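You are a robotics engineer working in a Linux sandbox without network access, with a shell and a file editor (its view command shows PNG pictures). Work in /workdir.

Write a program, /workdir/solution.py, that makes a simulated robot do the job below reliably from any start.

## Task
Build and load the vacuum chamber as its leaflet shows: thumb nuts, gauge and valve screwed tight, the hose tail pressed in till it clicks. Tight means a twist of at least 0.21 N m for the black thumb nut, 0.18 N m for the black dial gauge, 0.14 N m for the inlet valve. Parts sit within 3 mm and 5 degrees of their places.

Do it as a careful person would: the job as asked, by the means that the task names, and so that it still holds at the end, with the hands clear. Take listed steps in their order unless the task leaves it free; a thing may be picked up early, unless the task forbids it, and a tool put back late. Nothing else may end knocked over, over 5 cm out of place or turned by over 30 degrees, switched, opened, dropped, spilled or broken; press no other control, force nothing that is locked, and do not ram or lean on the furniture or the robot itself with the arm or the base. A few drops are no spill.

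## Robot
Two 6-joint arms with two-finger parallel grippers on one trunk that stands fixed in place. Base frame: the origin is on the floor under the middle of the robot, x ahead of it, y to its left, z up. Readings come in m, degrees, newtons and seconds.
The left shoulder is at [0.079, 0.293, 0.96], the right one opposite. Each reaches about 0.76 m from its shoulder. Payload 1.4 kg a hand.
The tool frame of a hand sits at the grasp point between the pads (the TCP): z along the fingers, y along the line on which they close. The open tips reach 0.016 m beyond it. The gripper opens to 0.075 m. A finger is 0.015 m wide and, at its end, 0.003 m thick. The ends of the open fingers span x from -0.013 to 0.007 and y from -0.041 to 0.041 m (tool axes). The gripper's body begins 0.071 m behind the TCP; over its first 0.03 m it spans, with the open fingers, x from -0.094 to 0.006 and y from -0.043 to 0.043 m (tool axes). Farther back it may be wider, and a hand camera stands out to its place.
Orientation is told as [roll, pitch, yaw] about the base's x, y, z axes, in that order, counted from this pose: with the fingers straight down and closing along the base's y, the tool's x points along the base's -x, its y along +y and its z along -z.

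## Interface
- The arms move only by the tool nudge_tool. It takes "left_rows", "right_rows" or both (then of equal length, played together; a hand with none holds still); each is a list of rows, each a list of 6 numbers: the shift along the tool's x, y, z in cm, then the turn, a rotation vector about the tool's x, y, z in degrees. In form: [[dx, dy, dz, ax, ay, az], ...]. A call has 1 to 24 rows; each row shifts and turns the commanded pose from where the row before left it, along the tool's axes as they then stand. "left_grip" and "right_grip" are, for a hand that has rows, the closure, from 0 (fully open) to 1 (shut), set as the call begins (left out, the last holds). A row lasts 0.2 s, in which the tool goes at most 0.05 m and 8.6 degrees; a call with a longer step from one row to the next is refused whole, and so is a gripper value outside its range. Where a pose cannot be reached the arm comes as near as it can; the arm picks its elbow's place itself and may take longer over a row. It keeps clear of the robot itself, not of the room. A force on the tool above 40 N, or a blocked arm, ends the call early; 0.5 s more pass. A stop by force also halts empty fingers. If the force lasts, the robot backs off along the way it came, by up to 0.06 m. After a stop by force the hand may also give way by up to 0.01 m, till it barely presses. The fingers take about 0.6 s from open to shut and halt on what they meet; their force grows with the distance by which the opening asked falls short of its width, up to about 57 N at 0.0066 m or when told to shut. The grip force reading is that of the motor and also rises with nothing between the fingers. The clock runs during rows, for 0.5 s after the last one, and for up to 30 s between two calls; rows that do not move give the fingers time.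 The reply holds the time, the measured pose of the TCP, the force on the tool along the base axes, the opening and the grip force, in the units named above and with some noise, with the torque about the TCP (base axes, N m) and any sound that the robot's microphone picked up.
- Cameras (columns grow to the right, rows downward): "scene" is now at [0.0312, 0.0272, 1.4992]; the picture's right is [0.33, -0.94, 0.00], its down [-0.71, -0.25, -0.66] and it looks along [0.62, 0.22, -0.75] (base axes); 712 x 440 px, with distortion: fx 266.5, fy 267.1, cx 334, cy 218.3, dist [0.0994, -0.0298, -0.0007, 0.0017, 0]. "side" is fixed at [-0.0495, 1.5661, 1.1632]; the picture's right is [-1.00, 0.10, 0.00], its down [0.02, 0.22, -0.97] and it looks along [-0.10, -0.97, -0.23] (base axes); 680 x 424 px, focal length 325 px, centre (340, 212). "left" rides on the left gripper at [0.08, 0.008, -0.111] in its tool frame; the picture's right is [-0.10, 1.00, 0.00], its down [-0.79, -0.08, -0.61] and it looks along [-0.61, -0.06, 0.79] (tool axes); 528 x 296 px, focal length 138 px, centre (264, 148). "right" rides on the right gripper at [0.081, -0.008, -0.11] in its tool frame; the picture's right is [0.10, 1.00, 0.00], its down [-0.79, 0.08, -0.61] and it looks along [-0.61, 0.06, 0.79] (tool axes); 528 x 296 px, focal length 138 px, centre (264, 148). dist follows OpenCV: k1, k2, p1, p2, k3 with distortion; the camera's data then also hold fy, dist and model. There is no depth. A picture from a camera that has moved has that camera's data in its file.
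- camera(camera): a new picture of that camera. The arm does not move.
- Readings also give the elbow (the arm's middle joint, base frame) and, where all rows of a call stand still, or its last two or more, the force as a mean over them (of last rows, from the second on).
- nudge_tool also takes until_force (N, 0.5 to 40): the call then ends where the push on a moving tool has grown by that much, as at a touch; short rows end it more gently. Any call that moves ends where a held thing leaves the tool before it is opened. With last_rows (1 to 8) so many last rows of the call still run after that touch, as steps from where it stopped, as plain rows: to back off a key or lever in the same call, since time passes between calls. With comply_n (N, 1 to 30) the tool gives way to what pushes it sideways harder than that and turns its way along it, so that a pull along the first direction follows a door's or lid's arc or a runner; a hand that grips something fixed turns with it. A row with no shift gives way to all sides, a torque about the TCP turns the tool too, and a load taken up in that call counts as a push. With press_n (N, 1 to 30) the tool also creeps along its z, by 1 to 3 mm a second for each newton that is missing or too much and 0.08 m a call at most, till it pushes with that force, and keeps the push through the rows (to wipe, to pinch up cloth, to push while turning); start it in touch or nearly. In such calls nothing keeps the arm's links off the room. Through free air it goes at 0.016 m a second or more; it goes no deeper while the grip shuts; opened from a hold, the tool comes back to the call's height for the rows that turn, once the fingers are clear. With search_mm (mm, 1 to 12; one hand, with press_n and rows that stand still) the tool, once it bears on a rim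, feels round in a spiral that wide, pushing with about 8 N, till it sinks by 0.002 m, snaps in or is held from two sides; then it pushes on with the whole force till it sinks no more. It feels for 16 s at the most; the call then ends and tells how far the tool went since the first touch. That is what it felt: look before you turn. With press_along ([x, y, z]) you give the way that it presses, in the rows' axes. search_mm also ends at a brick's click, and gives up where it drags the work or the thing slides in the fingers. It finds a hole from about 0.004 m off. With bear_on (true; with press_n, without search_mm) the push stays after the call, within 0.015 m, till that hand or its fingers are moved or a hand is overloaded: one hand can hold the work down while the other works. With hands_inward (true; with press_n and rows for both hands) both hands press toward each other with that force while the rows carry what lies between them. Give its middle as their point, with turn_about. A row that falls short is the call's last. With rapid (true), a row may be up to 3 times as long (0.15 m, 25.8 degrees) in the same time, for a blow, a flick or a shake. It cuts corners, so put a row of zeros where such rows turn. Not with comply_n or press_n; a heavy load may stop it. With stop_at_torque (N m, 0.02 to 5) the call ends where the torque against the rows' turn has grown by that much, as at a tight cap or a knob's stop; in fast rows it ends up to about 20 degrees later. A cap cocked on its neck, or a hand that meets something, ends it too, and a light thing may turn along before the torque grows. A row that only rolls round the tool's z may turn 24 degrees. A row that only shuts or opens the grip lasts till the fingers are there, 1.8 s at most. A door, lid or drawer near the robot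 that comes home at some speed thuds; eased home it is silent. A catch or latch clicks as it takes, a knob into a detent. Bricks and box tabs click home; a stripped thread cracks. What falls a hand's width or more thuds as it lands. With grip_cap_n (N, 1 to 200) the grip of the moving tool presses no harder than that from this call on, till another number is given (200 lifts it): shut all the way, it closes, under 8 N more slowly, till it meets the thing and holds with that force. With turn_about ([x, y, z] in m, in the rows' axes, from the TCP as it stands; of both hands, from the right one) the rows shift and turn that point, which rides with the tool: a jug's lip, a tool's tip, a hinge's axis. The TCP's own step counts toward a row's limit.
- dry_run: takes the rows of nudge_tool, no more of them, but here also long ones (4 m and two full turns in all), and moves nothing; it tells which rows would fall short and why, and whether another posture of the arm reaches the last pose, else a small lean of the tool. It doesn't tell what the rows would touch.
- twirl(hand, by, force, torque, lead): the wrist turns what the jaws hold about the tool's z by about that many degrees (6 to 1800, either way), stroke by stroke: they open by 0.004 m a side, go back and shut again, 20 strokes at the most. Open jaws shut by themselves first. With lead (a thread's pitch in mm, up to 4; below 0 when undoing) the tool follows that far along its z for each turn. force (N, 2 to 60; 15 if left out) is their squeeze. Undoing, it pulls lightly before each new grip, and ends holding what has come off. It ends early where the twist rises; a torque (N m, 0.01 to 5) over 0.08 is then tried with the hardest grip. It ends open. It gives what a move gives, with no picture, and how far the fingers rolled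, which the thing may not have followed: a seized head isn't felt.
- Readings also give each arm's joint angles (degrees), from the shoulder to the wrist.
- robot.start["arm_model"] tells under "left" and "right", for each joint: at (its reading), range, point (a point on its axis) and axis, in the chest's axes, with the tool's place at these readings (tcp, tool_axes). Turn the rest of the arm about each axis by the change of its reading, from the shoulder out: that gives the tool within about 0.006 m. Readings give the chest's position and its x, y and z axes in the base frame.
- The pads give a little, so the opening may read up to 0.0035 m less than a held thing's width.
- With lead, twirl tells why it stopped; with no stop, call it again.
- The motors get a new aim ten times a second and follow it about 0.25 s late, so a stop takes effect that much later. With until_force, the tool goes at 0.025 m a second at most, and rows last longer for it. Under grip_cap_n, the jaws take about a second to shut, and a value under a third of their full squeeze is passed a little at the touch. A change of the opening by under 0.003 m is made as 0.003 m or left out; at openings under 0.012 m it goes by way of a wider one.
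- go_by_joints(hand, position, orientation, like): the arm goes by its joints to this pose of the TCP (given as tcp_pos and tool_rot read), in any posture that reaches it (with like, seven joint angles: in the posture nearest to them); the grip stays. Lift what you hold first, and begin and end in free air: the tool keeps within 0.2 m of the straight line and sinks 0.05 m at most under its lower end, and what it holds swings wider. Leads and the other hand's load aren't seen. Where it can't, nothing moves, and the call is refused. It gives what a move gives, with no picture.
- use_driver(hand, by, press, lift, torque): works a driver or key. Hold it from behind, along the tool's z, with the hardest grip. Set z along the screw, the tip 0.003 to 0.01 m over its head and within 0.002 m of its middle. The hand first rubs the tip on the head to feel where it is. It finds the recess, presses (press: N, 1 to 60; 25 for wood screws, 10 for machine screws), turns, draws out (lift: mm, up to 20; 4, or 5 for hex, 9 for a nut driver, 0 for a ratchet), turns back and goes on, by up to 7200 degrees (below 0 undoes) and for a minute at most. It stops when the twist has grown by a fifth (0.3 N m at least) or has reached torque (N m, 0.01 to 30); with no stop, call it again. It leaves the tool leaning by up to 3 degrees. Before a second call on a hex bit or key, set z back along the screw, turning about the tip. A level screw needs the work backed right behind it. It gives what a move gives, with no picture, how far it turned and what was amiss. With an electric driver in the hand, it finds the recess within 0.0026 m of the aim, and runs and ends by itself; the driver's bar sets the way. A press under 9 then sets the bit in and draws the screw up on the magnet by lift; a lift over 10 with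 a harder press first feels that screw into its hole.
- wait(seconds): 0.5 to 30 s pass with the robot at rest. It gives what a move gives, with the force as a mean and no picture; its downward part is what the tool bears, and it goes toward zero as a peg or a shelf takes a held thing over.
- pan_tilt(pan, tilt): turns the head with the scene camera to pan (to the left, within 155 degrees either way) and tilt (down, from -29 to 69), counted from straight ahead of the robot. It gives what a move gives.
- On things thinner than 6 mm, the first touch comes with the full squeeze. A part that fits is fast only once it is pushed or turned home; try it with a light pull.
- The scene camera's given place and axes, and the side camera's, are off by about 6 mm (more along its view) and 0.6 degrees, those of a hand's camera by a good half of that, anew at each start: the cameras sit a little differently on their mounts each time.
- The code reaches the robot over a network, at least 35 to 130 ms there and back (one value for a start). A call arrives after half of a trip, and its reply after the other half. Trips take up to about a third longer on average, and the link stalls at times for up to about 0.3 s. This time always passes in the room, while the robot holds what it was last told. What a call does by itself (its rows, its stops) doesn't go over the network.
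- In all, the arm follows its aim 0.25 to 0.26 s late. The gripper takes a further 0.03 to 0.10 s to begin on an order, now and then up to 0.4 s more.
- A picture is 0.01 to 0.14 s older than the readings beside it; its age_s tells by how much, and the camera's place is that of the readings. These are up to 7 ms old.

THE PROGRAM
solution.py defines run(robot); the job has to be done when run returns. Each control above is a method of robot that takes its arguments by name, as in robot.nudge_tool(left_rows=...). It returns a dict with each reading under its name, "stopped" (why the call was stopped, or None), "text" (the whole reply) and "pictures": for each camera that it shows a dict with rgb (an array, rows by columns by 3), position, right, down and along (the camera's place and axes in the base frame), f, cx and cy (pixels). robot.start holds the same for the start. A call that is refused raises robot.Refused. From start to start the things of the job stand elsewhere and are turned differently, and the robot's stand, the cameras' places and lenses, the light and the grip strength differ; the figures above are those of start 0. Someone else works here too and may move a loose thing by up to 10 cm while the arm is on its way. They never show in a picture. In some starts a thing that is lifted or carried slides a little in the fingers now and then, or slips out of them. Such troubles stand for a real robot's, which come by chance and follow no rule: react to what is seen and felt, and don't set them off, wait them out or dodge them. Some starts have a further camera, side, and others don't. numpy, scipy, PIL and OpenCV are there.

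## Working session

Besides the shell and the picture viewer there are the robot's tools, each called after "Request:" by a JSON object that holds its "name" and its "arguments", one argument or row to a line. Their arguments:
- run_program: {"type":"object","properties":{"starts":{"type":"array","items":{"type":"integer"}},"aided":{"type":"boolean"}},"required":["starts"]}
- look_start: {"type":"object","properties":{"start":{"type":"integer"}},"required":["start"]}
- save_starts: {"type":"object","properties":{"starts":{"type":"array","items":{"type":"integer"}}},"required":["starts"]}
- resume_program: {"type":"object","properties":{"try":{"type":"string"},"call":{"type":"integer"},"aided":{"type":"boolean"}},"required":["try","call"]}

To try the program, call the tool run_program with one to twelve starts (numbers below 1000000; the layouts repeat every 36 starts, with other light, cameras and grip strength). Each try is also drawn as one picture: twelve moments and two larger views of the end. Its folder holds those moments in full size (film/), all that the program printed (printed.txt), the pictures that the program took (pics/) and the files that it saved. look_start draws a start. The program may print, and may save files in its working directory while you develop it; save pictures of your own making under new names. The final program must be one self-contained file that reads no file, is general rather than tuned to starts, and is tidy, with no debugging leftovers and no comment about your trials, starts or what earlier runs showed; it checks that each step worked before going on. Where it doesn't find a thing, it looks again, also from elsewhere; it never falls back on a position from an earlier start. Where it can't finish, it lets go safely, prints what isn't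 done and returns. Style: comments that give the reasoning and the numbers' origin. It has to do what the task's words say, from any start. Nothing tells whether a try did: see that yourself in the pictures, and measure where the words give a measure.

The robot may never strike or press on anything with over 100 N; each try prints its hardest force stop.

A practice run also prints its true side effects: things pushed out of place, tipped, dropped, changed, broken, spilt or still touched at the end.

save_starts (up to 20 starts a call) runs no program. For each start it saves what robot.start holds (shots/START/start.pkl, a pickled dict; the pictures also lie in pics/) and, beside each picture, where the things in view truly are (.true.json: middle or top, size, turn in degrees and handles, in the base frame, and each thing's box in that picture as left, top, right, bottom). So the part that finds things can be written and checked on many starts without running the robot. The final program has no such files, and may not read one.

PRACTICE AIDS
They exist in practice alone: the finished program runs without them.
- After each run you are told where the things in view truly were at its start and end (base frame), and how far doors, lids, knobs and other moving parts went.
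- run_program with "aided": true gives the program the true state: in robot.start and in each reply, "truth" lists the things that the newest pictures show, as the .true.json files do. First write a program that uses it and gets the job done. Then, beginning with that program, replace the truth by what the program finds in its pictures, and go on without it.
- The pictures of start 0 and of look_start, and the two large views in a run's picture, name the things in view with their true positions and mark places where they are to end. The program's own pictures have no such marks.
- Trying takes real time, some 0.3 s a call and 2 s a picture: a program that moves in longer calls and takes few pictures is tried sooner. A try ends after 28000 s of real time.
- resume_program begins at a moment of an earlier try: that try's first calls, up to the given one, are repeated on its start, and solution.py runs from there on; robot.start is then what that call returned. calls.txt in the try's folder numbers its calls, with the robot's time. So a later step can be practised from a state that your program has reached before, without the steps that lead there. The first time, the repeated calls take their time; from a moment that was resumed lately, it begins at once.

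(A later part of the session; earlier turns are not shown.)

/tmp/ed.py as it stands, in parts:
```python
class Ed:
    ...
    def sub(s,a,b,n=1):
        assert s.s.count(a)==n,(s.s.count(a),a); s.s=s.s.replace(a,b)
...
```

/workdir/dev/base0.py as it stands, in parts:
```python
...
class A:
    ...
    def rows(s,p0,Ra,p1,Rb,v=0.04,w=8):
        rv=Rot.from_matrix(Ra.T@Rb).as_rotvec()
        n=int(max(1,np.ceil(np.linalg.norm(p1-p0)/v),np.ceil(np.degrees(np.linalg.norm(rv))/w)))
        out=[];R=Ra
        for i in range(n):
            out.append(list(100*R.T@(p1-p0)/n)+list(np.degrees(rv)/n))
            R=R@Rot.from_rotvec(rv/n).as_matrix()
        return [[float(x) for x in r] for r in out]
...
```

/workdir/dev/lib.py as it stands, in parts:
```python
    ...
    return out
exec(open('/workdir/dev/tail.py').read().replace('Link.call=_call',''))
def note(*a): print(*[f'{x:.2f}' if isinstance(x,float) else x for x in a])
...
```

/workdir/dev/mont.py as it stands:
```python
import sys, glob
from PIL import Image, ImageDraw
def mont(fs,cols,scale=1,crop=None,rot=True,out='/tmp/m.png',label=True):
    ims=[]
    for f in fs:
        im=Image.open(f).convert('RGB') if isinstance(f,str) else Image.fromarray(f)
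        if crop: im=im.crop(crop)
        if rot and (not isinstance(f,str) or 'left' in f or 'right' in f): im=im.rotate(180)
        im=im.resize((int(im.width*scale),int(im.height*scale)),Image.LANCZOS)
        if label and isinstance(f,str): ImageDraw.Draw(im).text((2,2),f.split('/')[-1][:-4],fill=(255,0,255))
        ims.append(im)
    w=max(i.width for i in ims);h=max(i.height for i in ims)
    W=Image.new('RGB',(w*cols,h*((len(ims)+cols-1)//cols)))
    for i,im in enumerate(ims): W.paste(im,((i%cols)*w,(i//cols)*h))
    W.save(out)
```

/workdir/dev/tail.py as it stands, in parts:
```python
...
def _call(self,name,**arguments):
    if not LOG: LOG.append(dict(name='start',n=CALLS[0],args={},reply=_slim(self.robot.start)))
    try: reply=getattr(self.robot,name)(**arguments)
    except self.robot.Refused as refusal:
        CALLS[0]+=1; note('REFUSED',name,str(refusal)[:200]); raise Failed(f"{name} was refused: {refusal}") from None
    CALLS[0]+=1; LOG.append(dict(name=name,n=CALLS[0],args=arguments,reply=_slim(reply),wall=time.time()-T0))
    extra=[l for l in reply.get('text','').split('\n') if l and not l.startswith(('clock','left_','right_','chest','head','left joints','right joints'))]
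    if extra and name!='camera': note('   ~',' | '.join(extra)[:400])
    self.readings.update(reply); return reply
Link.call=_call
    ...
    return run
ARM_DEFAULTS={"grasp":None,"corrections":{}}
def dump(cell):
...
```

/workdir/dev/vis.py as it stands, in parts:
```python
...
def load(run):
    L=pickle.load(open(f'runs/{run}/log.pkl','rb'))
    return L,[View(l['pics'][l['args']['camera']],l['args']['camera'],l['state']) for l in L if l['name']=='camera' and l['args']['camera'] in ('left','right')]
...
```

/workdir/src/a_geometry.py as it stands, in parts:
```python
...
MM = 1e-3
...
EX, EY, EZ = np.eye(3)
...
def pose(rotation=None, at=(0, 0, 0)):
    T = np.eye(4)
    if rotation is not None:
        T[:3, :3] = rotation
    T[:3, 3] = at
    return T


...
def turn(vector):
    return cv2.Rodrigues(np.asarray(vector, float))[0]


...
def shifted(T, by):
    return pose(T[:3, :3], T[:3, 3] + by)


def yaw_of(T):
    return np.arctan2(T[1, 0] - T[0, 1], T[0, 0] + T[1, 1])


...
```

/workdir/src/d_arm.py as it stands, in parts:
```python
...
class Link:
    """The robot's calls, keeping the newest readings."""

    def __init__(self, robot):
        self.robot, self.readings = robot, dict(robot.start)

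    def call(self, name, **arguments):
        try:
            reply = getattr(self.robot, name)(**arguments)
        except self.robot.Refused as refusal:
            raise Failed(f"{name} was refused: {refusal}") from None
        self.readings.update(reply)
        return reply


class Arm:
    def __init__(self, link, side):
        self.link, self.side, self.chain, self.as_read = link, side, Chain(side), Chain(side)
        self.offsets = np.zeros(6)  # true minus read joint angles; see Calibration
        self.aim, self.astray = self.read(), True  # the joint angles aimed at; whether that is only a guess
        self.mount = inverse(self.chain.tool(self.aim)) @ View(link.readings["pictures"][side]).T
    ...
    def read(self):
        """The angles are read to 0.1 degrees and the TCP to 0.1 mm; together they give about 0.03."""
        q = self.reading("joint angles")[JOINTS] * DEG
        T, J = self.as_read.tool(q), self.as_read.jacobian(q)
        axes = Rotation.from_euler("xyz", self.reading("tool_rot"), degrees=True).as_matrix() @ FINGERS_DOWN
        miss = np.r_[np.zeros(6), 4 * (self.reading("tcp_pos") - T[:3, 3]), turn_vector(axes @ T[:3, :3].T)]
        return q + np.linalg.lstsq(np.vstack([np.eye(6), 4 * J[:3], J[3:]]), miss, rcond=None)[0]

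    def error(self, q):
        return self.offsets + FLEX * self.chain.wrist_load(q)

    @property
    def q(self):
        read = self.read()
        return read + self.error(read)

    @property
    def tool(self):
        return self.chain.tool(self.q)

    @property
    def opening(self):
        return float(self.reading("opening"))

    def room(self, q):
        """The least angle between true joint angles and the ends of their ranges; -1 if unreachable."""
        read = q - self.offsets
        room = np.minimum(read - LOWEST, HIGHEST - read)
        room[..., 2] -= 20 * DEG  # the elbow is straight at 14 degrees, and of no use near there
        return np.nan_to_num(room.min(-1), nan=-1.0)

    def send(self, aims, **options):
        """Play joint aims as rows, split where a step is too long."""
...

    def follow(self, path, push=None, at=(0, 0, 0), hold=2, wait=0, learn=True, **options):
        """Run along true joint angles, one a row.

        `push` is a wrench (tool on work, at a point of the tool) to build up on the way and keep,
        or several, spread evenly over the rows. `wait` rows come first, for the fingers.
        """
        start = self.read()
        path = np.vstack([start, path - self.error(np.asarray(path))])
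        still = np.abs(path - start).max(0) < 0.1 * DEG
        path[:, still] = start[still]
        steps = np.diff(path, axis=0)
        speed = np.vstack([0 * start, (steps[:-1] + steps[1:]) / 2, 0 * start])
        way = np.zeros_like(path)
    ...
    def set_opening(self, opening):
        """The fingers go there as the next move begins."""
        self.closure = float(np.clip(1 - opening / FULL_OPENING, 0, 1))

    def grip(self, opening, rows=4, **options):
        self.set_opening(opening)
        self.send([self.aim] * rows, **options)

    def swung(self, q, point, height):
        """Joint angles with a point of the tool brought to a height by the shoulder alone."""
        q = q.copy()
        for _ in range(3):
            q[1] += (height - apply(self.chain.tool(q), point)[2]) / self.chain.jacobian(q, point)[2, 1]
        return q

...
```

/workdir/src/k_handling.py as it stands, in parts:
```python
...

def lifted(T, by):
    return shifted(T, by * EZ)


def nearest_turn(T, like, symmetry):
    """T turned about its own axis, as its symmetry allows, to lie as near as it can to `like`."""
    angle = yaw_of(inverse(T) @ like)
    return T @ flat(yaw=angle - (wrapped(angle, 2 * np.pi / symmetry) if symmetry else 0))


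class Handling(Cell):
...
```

```bash
cd /workdir; for s in 1 2 3 4 6 9 14; do echo "== $s"; grep -B2 -E "FAILED|GAVE UP" runs/034_start$s/notes.txt | grep -vE "^--|CHECKP|sank" | sed -E 's/ +/ /g; s/\[ /[/g; s/ \]/]/g' | cut -c1-105; done; cat dev/lined.py
```

```text
== 1
 34 ASIDE nut right 0.33 18.00 [277.1 106.7 740.3] yaw 0.0 tilt 0.0 [236.8 150. 740.] yaw 0.0 tilt 0.0
 37 sight nut [23.88 7.13 0.04] -0.00 0.03 0.71
 37 FAILED the nut is not where it was
 155 PLAN blank right 1.85 30.00 [180. 270.]
 156 ~ right hand out of reach, approached as far as the arm can: row 4 (row 4: the arm would meet the ro
 157 GAVE UP blank the right arm was stopped: out of reach
 289 anchor right [2.09 2.25 1.3] [0.12 -0. -0.31] 0.75 0.67
 289 held [-0.16 0. 1.71] [0.48 -0.49 -0.07] 0.18 0.71 5.50
 289 FAILED the tube is not seen in the fingers
 307 PLAN tube left 0.60 24.00 [30. 150.]
 309 sight tube [-15.74 5.67 3.02] 0.00 0.25 0.97
 309 FAILED the tube is not where it was
 316 PLAN tube left 0.60 24.00 [90. 150.]
 318 sight tube [-19.31 -11.03 3.51] -0.00 0.23 0.96
 318 FAILED the tube is not where it was
 318 GAVE UP tube the tube is not where it was
== 2
 293 under 0.66 at [0.65 0.46 -0.05] [0.5 0.29]
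 294 under 0.66 at [0.72 0.38 -0.05] [0.57 0.21]
 296 GAVE UP blank the blank does not go into its seat
 344 target [0.62 -0.32 0.45] 0.43 0.53
 344 held [-0.28 0.07 -1.] [0.44 2.36 0.16] 0.22 0.74 19.80
 344 GAVE UP blank the blank is not seen in the fingers
 361 ~ stopped in row 9 (right hand): the held thing left the tool; the commanded pose is now the measure
 361 GAVE UP blank the right arm was stopped: stopped in row 9 (right hand): the held thing left the tool
 425 anchor right [-0.46 0.54 2.53] [0.15 0.53 -2.16] 0.41 0.70
 425 held [1.24 -0.76 -0.15] [0.61 0.73 -0.47] 0.22 0.76 5.70
 425 FAILED the tube is not seen in the fingers
 430 no way left 0.02
 430 no way left 0.01
 430 GAVE UP tube no clear way for the left arm
== 3
 192 at grasp [-0.07 0.72 0.49] [0.43 0.13 0.34]
 193 opening 0.00 40.0
 193 GAVE UP blank the fingers closed to 0.0 mm on the blank
 209 at grasp [25.92 -2.06 0.09] [-0.6 -1.74 2.24]
 210 opening 0.00 10.2
 210 GAVE UP blank the fingers closed to 0.0 mm on the blank
 218 anchor right [-0.4 -2.41 -0.53] [0.6 0.25 0.29] 0.13 0.83
 218 sight blank [-7.51 0.73 0.] -6.11 0.34 0.61
 218 GAVE UP blank the blank is not where it was
 303 anchor right [0.55 -0.16 0.87] [0.09 0.34 -0.04] 0.64 0.75
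 303 held [-1.18 0.46 0.46] [0.33 4.41 -0.54] 0.25 0.71 5.70
 303 FAILED the tube is not seen in the fingers
 308 no way left 0.02
 308 no way left 0.01
 308 GAVE UP tube no clear way for the left arm
== 4
 301 ~ stopped in row 6 (right hand): the held thing left the tool; the commanded pose is now the measure
 301 GAVE UP blank the right arm was stopped: stopped in row 6 (right hand): the held thing left the tool
 590 under 0.22 at [-4.13 0.38 0.] [-4.23 0.42]
 591 under 0.16 at [-4.13 0.38 0.] [-4.21 0.41]
 593 FAILED the tube does not go into its seat
 599 no way left 0.02
 599 no way left 0.01
 599 GAVE UP tube no clear way for the left arm
== 6
 106 PLAN cradle left 3.83 30.00 [0. 0.]
 108 sight cradle [-0.86 25.9 0.05] 0.93 0.04 0.84
 108 FAILED the cradle is not where it was
 715 anchor right [0.81 -0.33 1.24] [-0.04 -0.07 -0.39] 0.72 0.47
 715 screw [-0.2 -0.41 0.36] [0.11 0.02 -0.] 0.83 0.86
 718 GAVE UP the fingers are not on the nut
1022 step nut 2444.48 lag 0.43 M [-0.01 -0.02 -0.01] F [-1.2 0.1 0.1] off [-24.18 -9.94 -5.79] open 0.00
1023 ~ stopped in row 1 (right hand): the held thing left the tool; the commanded pose is now the measure
1023 GAVE UP the right arm was stopped: stopped in row 1 (right hand): the held thing left the tool; the 
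1424 at grasp [13.33 -0.16 -3.25] [-2.77 3.79 9.16]
1425 opening 0.00 45.7
1425 GAVE UP tail the fingers closed to 0.0 mm on the tail
== 9
 34 ASIDE nut right 0.60 18.00 [323.1 171. 740.] yaw 0.0 tilt 0.0 [468.8 -210. 740.] yaw 0.0 tilt 0.0
 37 sight nut [22.9 16.9 0.07] -0.00 0.04 0.72
 37 FAILED the nut is not where it was
 307 at grasp [9.59 -2.23 7.59] [0.26 2.71 0.05]
 308 opening 21.70 33.0
 308 FAILED the fingers closed to 21.7 mm on the sinker
== 14
 291 under 1.52 at [-0.55 -0.12 0.09] [-1.16 0.24]
 292 under 1.52 at [-0.5 -1.03 0.22] [-1.11 -0.67]
 294 GAVE UP blank the blank does not go into its seat
1154 step nut 2523.85 lag -0.39 M [0.01 -0.09 0.03] F [-1.8 -0.6 2.5] off [-23.23 3.85 0.08] open 0.00
1155 ~ stopped in row 1 (left hand): the held thing left the tool; the commanded pose is now the measured
1155 GAVE UP the left arm was stopped: stopped in row 1 (left hand): the held thing left the tool; the co
1295 anchor left [0.72 -1.77 5.73] [-0.4 0.09 -0.02] 0.83 0.45
1295 sight gauge [0. 0. 0.] 0.00 0.00 0.00
1295 GAVE UP gauge the gauge is not where it was
exec(open('/workdir/dev/lib.py').read())
import re
def lined(run,kinds):
    """(state, views, notes of the pecks that followed) at each line-up"""
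    L=load_log(run); N=open(f'/workdir/runs/{run}/notes.txt').read().split('\n')
    for i,l in enumerate(N):
        m=re.match(r' *(\d+) CHECKPOINT lined up (.*) wall',l)
        if m and m[2] in kinds:
            n=int(m[1]); P=[]
            for k in N[i+1:]:
                if 'under' in k: P.append([float(x) for x in re.findall(r'-?\d+\.\d*',k)])
                elif 'anchor' in k or 'CHECKP' in k: break
            c=load_state(run,n); arm=[a for a in c.arms if a.held][0]; C=[x for x in cams(L) if x[0]<=n]
            ns=[C[-2][0],C[-1][0]] if C[-1][1]!=arm.side[0] else [C[-1][0]]
            yield n,c,arm,[view_at(L,c,k) for k in ns],np.array(P),L
def note(*a): pass
```

```bash
cd /workdir; python - <<'E'
import pickle, numpy as np
for s in (9,14,16):
    L=pickle.load(open(f'/workdir/runs/034_start{s}/log.pkl','rb'))
    print(s,[(t['name'],t['foot_top_z'],t['tilt']) for t in L[-1]['reply']['truth'] if 'tail' in t['name'] or 'valve' in t['name']])
L=pickle.load(open(f'/workdir/runs/034_start16/log.pkl','rb'))
D={}
for a,b in zip(L,L[1:]):
    if b['name']!='nudge_tool' or b['reply']['stopped']: continue
    h='left' if 'left_rows' in b['args'] else 'right'; R=np.array(b['args'][h+'_rows'])
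    ch=abs(a['reply'].get(h+'_opening',0)-b['reply'][h+'_opening'])>.005 and h+'_opening' in a['reply']
    k=(bool(ch),bool(np.abs(R[0]).max()<1e-6),bool(np.abs(R).max()<1e-6),'grip_cap_n' in b['args'])
    D.setdefault(k,[]).append((b['reply']['clock']-a['reply']['clock']-.2*len(R),(b['wall']-a.get('wall',0))/(b['reply']['clock']-a['reply']['clock'])))
for k,v in sorted(D.items()): print('change,first still,all still,cap',k,len(v),np.round(np.median(v,0),2))
print(L[-1]['reply']['truth'][0])
E
```

```text
9 []
14 []
16 []Traceback (most recent call last):
  File "<stdin>", line 12, in <module>
KeyError: 'clock'
```

```bash
cd /workdir; python - <<'E'
import pickle, numpy as np
for s in (9,14,16):
    L=pickle.load(open(f'/workdir/runs/034_start{s}/log.pkl','rb'))
    for e in L[::-1]:
        x=[(t['name'],t['foot_top_z'],t['tilt']) for t in e['reply'].get('truth',[]) if 'tail' in t['name'] or 'valve' in t['name']]
        if x: print(s,e['n'],L[-1]['n'],x); break
L=[e for e in pickle.load(open(f'/workdir/runs/034_start16/log.pkl','rb'))]
D={}
for a,b in zip(L,L[1:]):
    if b['name']!='nudge_tool' or b['reply']['stopped'] or 'clock' not in a['reply']: continue
    h='left' if 'left_rows' in b['args'] else 'right'; R=np.array(b['args'][h+'_rows'])
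    if h+'_opening' not in a['reply']: continue
    ch=abs(a['reply'][h+'_opening']-b['reply'][h+'_opening'])>.005
    k=(bool(ch),bool(np.abs(R[0]).max()<1e-6),bool(np.abs(R).max()<1e-6),'grip_cap_n' in b['args'])
    D.setdefault(k,[]).append((b['reply']['clock']-a['reply']['clock']-.2*len(R),(b['wall']-a.get('wall',0))/(b['reply']['clock']-a['reply']['clock'])))
for k,v in sorted(D.items()): print('change,first still,all still,cap',k,len(v),np.round(np.median(v,0),2))
print([t['name'] for t in L[-1]['reply']['truth']])
E
```

```text
change,first still,all still,cap (False, False, False, False) 810 [0.6  3.07]
change,first still,all still,cap (False, False, False, True) 34 [0.6  6.49]
change,first still,all still,cap (False, True, False, False) 14 [0.6 1.6]
change,first still,all still,cap (True, False, False, False) 9 [0.8  1.44]
change,first still,all still,cap (True, True, False, False) 60 [0.8  1.84]
change,first still,all still,cap (True, True, False, True) 76 [1.8  5.49]
change,first still,all still,cap (True, True, True, False) 39 [0.8  2.12]
change,first still,all still,cap (True, True, True, True) 22 [1.4  2.03]
[]
```

```bash
cd /workdir; cat dev/moves.py; ls runs/034_start9 | grep -v state_; ls runs/034_start9/pics | tail -4; for s in 9 14 16; do f=$(ls -t runs/034_start$s/pics/*.true.json 2>/dev/null | sort | tail -1); echo $f; done
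```

```text
"""python dev/moves.py RUN a b [words]: when things moved (truth)"""
import pickle,sys,numpy as np
L=pickle.load(open(f'/workdir/runs/{sys.argv[1]}/log.pkl','rb')); a,b=int(sys.argv[2]),int(sys.argv[3]); W=sys.argv[4:]; last={}
for l in L:
    out=[]
    for t in l['reply'].get('truth') or []:
        k=t['name']; v=np.r_[t['centre'][:2],t['foot_top_z'][0],t['tilt']/2000]; old=last.setdefault(k,[])
        if not any(np.abs(v-o).max()<.0016 for o in old[-12:]):
            if old and (not W or any(w in k for w in W)): out.append(f"{k.split()[-1]} {np.round(v[:3]*1000).astype(int)} y{t['yaw']:.0f} t{t['tilt']}")
            old.append(v)
    if out and a<=l['n']<=b: print(l['n'],'; '.join(out))
calls.txt
film
film.png
log.pkl
notes.txt
pics
printed.txt
solution.py
920_left.json
920_left.png
981_left.json
981_left.png
```

```bash
cd /workdir; cat dev/ed.py; cat dev/lib.py | head -60; cat dev/dry.py; cat dev/t8.py
```

```text
class Ed:
    def __init__(s,f): s.f='/workdir/'+f; s.s=open(s.f).read()
    def __enter__(s): return s
    def __exit__(s,t,*a):
        if t is None: open(s.f,'w').write(s.s)
    def sub(s,a,b,n=1):
        assert s.s.count(a)==n,(s.s.count(a),a); s.s=s.s.replace(a,b)
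    def between(s,a,b,new):
        i=s.s.index(a); j=s.s.index(b,i) if b else len(s.s); s.s=s.s[:i]+new+s.s[j:]
"""dev: loads src/*.py into one namespace and adds offline helpers"""
import glob, pickle, sys, os, json
sys.path.insert(0,'/workdir/dev')
for _f in sorted(glob.glob('/workdir/src/*.py')): exec(compile(open(_f).read(),_f,'exec'))
from mont import mont
np.set_printoptions(precision=3,suppress=True,linewidth=170)
def read_tool(s,h): return pose(Rotation.from_euler('xyz',s[h+'_tool_rot'],degrees=True).as_matrix()@FINGERS_DOWN,s[h+'_tcp_pos'])
def draw(v,items,scale=3,boxsize=None,centre=None,masked=True,rot=False,col=(255,0,255)):
    im=cv2.resize(v.rgb,None,fx=scale,fy=scale,interpolation=cv2.INTER_CUBIC); U=[np.zeros((0,2))]
    for m,T in items:
        o=Outline(v,m,T,[i for i in items if i[0] is not m and not isinstance(i[0][0],Wire)],masked); U.append(o.at)
        for u in (o.at+.5)*scale-.5: cv2.circle(im,(int(round(u[0])),int(round(u[1]))),0 if scale<4 else 1,col,-1)
    if boxsize is not None:
        U=np.vstack(U); c=v.project(np.array(centre)) if centre is not None else (U.min(0)+U.max(0))/2 if len(U) else v.middle
        bw,bh=(boxsize,boxsize) if np.isscalar(boxsize) else boxsize
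        x0=int(np.clip(c[0]*scale-bw/2,0,im.shape[1]-bw)); y0=int(np.clip(c[1]*scale-bh/2,0,im.shape[0]-bh)); im=im[y0:y0+bh,x0:x0+bw]
    return np.ascontiguousarray(im[::-1,::-1] if rot else im)
def shape_fit(views,poses,make,P,free,reach=1.5,iters=4,spread=(1,1,1,.2,.2,.2),masked=True,others=(),quiet=False):
    """shape parameters (mm) and one pose per view, each held toward its start"""
    P0=list(poses); W=np.diag(1/(np.array(spread)*np.repeat([MM,DEG],3))**2)
    for it in range(iters):
        nf=len(free); H=np.zeros((nf,nf)); bb=np.zeros(nf); st=[]; ss=0;sw=0
        for v,To,Tp in zip(views,poses,P0):
            mk=(lambda P: make(P,v)) if make.__code__.co_argcount==2 else make
            o=Outline(v,mk(P),To,others,masked); eye=inverse(o.to_camera)[:3,3]; Js=[]
            if len(o.at)<6: st.append((np.zeros((6,6)),np.zeros((6,nf)),np.zeros(6))); continue
            for k in free:
                X2=np.vstack([c for s in mk({**P,k:P[k]+1e-4}) for c in s.curves(eye)])[:,:3]
                Js.append(((o.pixels(X2[o.shown])-o.at)*o.normals).sum(1)/1e-4 if len(X2)==len(o.shown) else np.zeros(len(o.at)))
            Js=np.stack(Js,1); d,w=o.measure(reach); w=o.weights*w/(1+(d/(reach*.5))**2)**2/.25; J=o.jacobian(); back=inverse(To)@Tp
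            A=np.linalg.inv(J.T@(J*w[:,None])+W); B=J.T@(Js*w[:,None]); c=J.T@(w*d)+W@np.r_[back[:3,3],turn_vector(back)]
            H+=Js.T@(Js*w[:,None])-B.T@A@B; bb+=Js.T@(w*d)-B.T@A@c; st.append((A,B,c)); ss+=(w*d*d).sum(); sw+=w.sum()
        x=np.linalg.solve(H+np.eye(nf)*.3,bb)
        P={**P,**{k:P[k]+dx for k,dx in zip(free,x)}}; poses=[To@nudged(A@(c-B@x)) for To,(A,B,c) in zip(poses,st)]
    if not quiet: print({k:round(float(P[k]),2) for k in free},'rms',round(np.sqrt(ss/sw),3))
    return P,poses
def ortho(V,To,z,ext,res=.25,centre=(0,0),mode='median',hide=None):
    xs=np.arange(-ext,ext,res)+res/2; X=np.stack(np.meshgrid(xs+centre[0],-xs+centre[1]),-1); X=np.dstack([X,np.full(X.shape[:2],z)])*MM; out=[]
    for k,v in enumerate(V):
        T=To[k] if isinstance(To,list) else To
        uv=v.project(apply(T,X)); im=sample(v.rgb,uv).astype(np.float32); im[~v.usable(uv)]=np.nan; out.append(im)
    import warnings; warnings.simplefilter('ignore')
    return np.nan_to_num((np.nanmedian if mode=='median' else np.nanmean)(out,0)).clip(0,255).astype(np.uint8)
def ticks(im,x0,y1,res,step=10):
    h,w=im.shape[:2]; im=np.ascontiguousarray(im)
    for x in np.arange(np.ceil(x0/step)*step,x0+w*res,step): u=int((x-x0)/res); cv2.line(im,(u,0),(u,8),(255,0,255)); cv2.putText(im,f'{x:.0f}',(u-8,20),0,.35,(255,0,255))
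    for y in np.arange(np.floor(y1/step)*step,y1-h*res,-step): u=int((y1-y)/res); cv2.line(im,(0,u),(8,u),(255,0,255)); cv2.putText(im,f'{y:.0f}',(10,u+4),0,.35,(255,0,255))
    return im
class FakeLink:
    def __init__(s,start): s.readings=dict(start); s.pic=None
    def call(s,name,**k): return {'pictures':s.pic}
def replay(run,start=None):
    """arms and views of a logged run"""
    L=pickle.load(open(f'/workdir/runs/{run}/log.pkl','rb'))
    st=L[0]['start'] if 'start' in L[0] else pickle.load(open(f'/workdir/shots/{start}/start.pkl','rb'))
    link=FakeLink(st); arms={h:Arm(link,h) for h in ('left','right')}; V=[]
    for i,l in enumerate(L):
        if l['name']=='camera':
            c=l['args']['camera']; link.readings.update(l['state']); link.pic=l['pics']
            V.append(arms[c].look() if c in arms else View(l['pics'][c])); V[-1].index=i; V[-1].state=l['state']
exec(open('/workdir/dev/fake.py').read())
import time
class Dry(Job):
    out=None
    def persist(s,t,a):
        try: a()
        except Failed as e: s.out.append(f'!!{e}')
    def take(s,plan,t): s.cur=t; s.out.append(f'aside {t.kind[:4]} {plan.arm.side[0]}{plan.cost:.1f}')
    def put_down(s,arm,T): s.cur.T=T
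    def reach_for(s,arm,t,g,*a): s.out.append(f'drag {arm.side[0]} lean{g.lean/DEG:.0f} c{g.cost:.1f}')
    def close_on(s,*a): pass
    def pull(s,arm,t,way): t.T=shifted(t.T,way); s.out.append(f'{np.round(t.T[:2,3],2)}')
    def find_again(s,*a): pass
    def measure_base(s): pass
    def fetch(s,plan,t,seat): s.out.append(f'{t.kind[:3]}{plan.arm.side[0].upper()}{plan.cost:.0f}'); return plan.arm
    def put_in(s,arm,t,seat):
        t.T=seat.target.T@seat.at; t.fitted=True; t.on_tray=False
        if t.kind in THREADS: k=s.best_crank(t); s.out[-1]+=f'({k.arm.side[0]}{k.span/DEG:.0f})'
for n in ('rest','grip','rise'): setattr(Arm,n,lambda *a,**k:None)
def note(*a): pass
ims=[]
for s in map(int,sys.argv[2:]):
    c=load_state('fake',s,Dry); c.out=[]; t0=time.time()
    for n in c.all('nut'):
        if c.one('tray').shadow_distance(n.T[:3,3])<.005: n.T=next(c.free_spots(n,c.arms[:1],[]))
    c.persist(None,c.bring_base_near); ims.append(plan_view(c,str(s)))
    for kind,seat in c.seats():
        t=c.loose(kind); c.persist(t,lambda:c.install(t,seat))
        if not t.fitted: t.T=seat.target.T@seat.at; t.fitted=True
    print(s,' '.join(c.out),f'{time.time()-t0:.0f}s',flush=True)
show(ims,4,out=sys.argv[1])
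def _t(robot):
    c=Job(robot); c.survey(); checkpoint(c,'survey'); rnd=np.random.default_rng(int(c.one('base').T[0,3]*1e4)); base=c.one('base')
    for kind in ('valve','gauge','tail','blank','washer','ring','nut','cradle','sinker','red gasket','lid','tube'):
        t=c.one(kind)
        try:
            def f():
                plan=best_plan(c.arms,t,[c.on_table(t)])
                if not plan.arm: raise Failed('no plan')
                note('PLAN',kind,plan.arm.side,plan.cost,plan.grip.lean/DEG); c.take(plan,t); return plan.arm
            arm=c.persist(t,f,2) if kind in PAINT else f()
            def carry(p):
                out=p-arm.chain.root; T=arm.tool@arm.in_hand; o=T[:3,3]-arm.chain.root
                for d in (0,.3,-.3,.6,-.6,1,-1):
                    G=pose(turn((np.arctan2(out[1],out[0])-np.arctan2(o[1],o[0])+d)*EZ)@T[:3,:3],p); q=arm.chain.solve(G@inverse(arm.in_hand))
                    if arm.room(q)>3*DEG and Space(arm,c.standing()).clearance(q,arm.opening)>.01: c.make_room(arm,q[None]); c.go(arm,q,.02); return G
            if kind in('valve','gauge','tail'):
                G=carry(np.array([.33,0,.93])); c.watch(arm,np.array([arm.q]),apply(G,t.corners[::5]*[1,1,.3])); checkpoint(c,'shown '+kind); c.eyes_on(arm)
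                c.watch(arm,np.array([arm.q]),apply(G,np.array([[0,0,-.012],[0,0,-.004],[.006,0,-.002],[-.006,0,-.002]]))); c.eyes_on(arm)
            for spot in itertools.islice(c.free_spots(t,[arm],[]),rnd.integers(1,4),12):
                h=rnd.uniform(.03,.17)
                if carry(spot[:3,3]+h*EZ) is not None: break
            t.T=arm.tool@arm.in_hand; note('DROP',kind,fmt(t.T)); arm.held=None; arm.grip(arm.opening+.007,8); arm.rise(.02)
        except Failed as e:
            note('FAILED',e)
            for a in c.arms: a.held=None
        t.T=flat(*t.T[:2,3],TABLE); checkpoint(c,'dropped '+kind)
        try:
            c.look(arm); c.look_over()
        except Failed as e: note('FAILED',e)
    checkpoint(c,'all dropped')
    for arm in c.arms:
        arm.set_opening(.075)
        for place in SURVEY: c.go(arm,c.posture(arm,place),.035); c.look(arm)
        c.park(arm)
run=guarded(_t)
```

```bash
cd /workdir; python - <<'E'
exec(open('dev/ed.py').read())
with Ed('src/d_arm.py') as e:
    e.sub('''    """The robot's calls, keeping the newest readings."""

    def __init__(self, robot):
        self.robot, self.readings = robot, dict(robot.start)
''','''    """The robot's calls, keeping the newest readings and the sounds heard."""

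    def __init__(self, robot):
        self.robot, self.readings, self.sounds = robot, dict(robot.start), ""
''')
    e.sub('''        self.readings.update(reply)
        return reply
''','''        self.readings.update(reply)
        self.sounds += str(reply.get("heard") or "")
        return reply

    def heard(self, *words):
        """Whether there was such a sound since this was last asked."""
        sounds, self.sounds = self.sounds, ""
        return any(word in sounds for word in words)
''')
    e.sub('''    def room(self, q):''','''    @property
    def part(self):
        return self.tool @ self.in_hand

    @property
    def holds(self):
        return self.held is not None and self.opening > max(1 * MM, self.grasp.width - 5 * MM)

    def room(self, q):''')
    e.sub('''    def grip(self, opening, rows=4, **options):
        self.set_opening(opening)
        self.send([self.aim] * rows, **options)''','''    def grip(self, opening, **options):
        self.set_opening(opening)
        self.send([self.aim] * 2, **options)''')
    e.sub('''        or several, spread evenly over the rows. `wait` rows come first, for the fingers.''','''        or several, spread evenly over the rows. With `wait`, the fingers get to their opening first.''')
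    e.sub('hold=2, wait=0, learn','hold=2, wait=False, learn')
    e.sub('''    def swung(self, q, point, height):''','''    def swung(self, q, point, height):''')
with Ed('dev/tail.py') as e:
    e.sub("self.readings.update(reply); return reply","self.readings.update(reply); self.sounds+=str(reply.get('heard') or ''); return reply")
    e.sub('"corrections":{}}','"corrections":{},"astray":False}')
with Ed('src/a_geometry.py') as e:
    e.sub('''def yaw_of(T):''','''def lifted(T, by):
    return shifted(T, by * EZ)


def turned(T, vector):
    """T turned about its own origin, by a vector in the base's axes."""
    return pose(turn(vector) @ T[:3, :3], T[:3, 3])


def yaw_of(T):''')
E
grep -h "anchor" runs/034_start{6,9,14,16}/notes.txt | awk '{print int($(NF-1)*10), ($NF>0.2)}' | sort | uniq -c | tr '\n' ';'; grep -h SITS runs/034_start*/notes.txt | grep -E "tube|lid|valve|gauge|nut" | sed -E 's/ +/ /g; s/\[ /[/g; s/ \]/]/g' | sort -k3,3 | cut -c1-80 | head -30
```

```text
     81 0 0;      1 3 1;      3 4 1;      2 5 0;     21 5 1;      4 6 0;    102 6 1;     10 7 0;    237 7 1;     10 8 0;    214 8 1;      2 9 0;     88 9 1;1330 SITS gauge [0.21 1.74 0.61] [1.74 -0.14 1.23] 0.44 0.85
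1356 SITS gauge [-1.17 1.15 0.92] [1.38 0.7 1.21] 0.39 0.86
1430 SITS gauge [-0.05 1.13 2.61] [-1.17 -2.02 2.02] 0.62 0.75
 429 SITS lid [0.98 0.97 3.75] [0.9 1.45 0.49] 0.61 0.71
 452 SITS lid [-0.03 0.02 0.78] [-0.38 -0.3 0.04] 0.83 0.75
 455 SITS lid [-0.48 -0.84 1.87] [-0.39 -0.3 -0.31] 0.73 0.79
 550 SITS lid [-2.54 1.83 3.14] [-1.36 -0.13 -0.35] 0.38 0.75
 608 SITS nut [0.74 0.9 6.17] [0.64 -1.67 0.] 0.77 0.83
 661 SITS nut [-0.45 0.13 0.26] [2.87 -2.63 0.] 0.42 0.78
 711 SITS nut [-0.43 0.33 7.46] [-0.53 -0.68 0.] 0.81 0.85
 722 SITS nut [2.43 -0.1 5.69] [-0.78 -0.59 0.] 0.77 0.83
 728 SITS nut [-1.12 0.33 -1.43] [0.91 -0.9 0.01] 0.22 0.78
 746 SITS nut [1.62 -0.35 5.07] [-0.41 0.04 0.] 0.78 0.79
 796 SITS nut [-0.05 0.36 -1.48] [0.77 1.54 -0.] 0.43 0.73
 823 SITS nut [2.93 -0.14 4.7] [-0.68 -0.54 0.] 0.80 0.78
 833 SITS nut [-1.31 -0.12 6.99] [0.72 -0.88 -0.] 0.80 0.86
 855 SITS nut [-0.04 -1.2 -0.34] [-0.02 -1.33 0.] 0.42 0.75
 915 SITS nut [1.67 0.41 0.51] [-0.16 0.24 0.] 0.28 0.69
 927 SITS nut [0.34 -0.07 2.52] [-0.81 0.3 -0.] 0.28 0.74
 346 SITS tube [0.03 0.2 0.19] [0.44 0.25 -0.] 0.39 0.84
 372 SITS tube [-1.24 -0.7 0.84] [-0.1 0.06 0.] 0.48 0.74
 389 SITS tube [-1.45 1.39 -1.49] [2.08 1.93 -0.] 0.35 0.70
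 442 SITS tube [1.46 -0.78 1.18] [-1.29 -1.27 0.] 0.33 0.83
1153 SITS valve [-0.13 0.37 2.13] [1.75 1.18 -1.14] 0.51 0.86
1230 SITS valve [-0.26 0.16 0.56] [1.33 1.1 0.36] 0.46 0.81
1251 SITS valve [-0.41 -0.33 0.35] [-1.19 1. -1.42] 0.37 0.79
1318 SITS valve [-0.36 0.1 2.02] [-0.53 0.36 -0.88] 0.41 0.82
```

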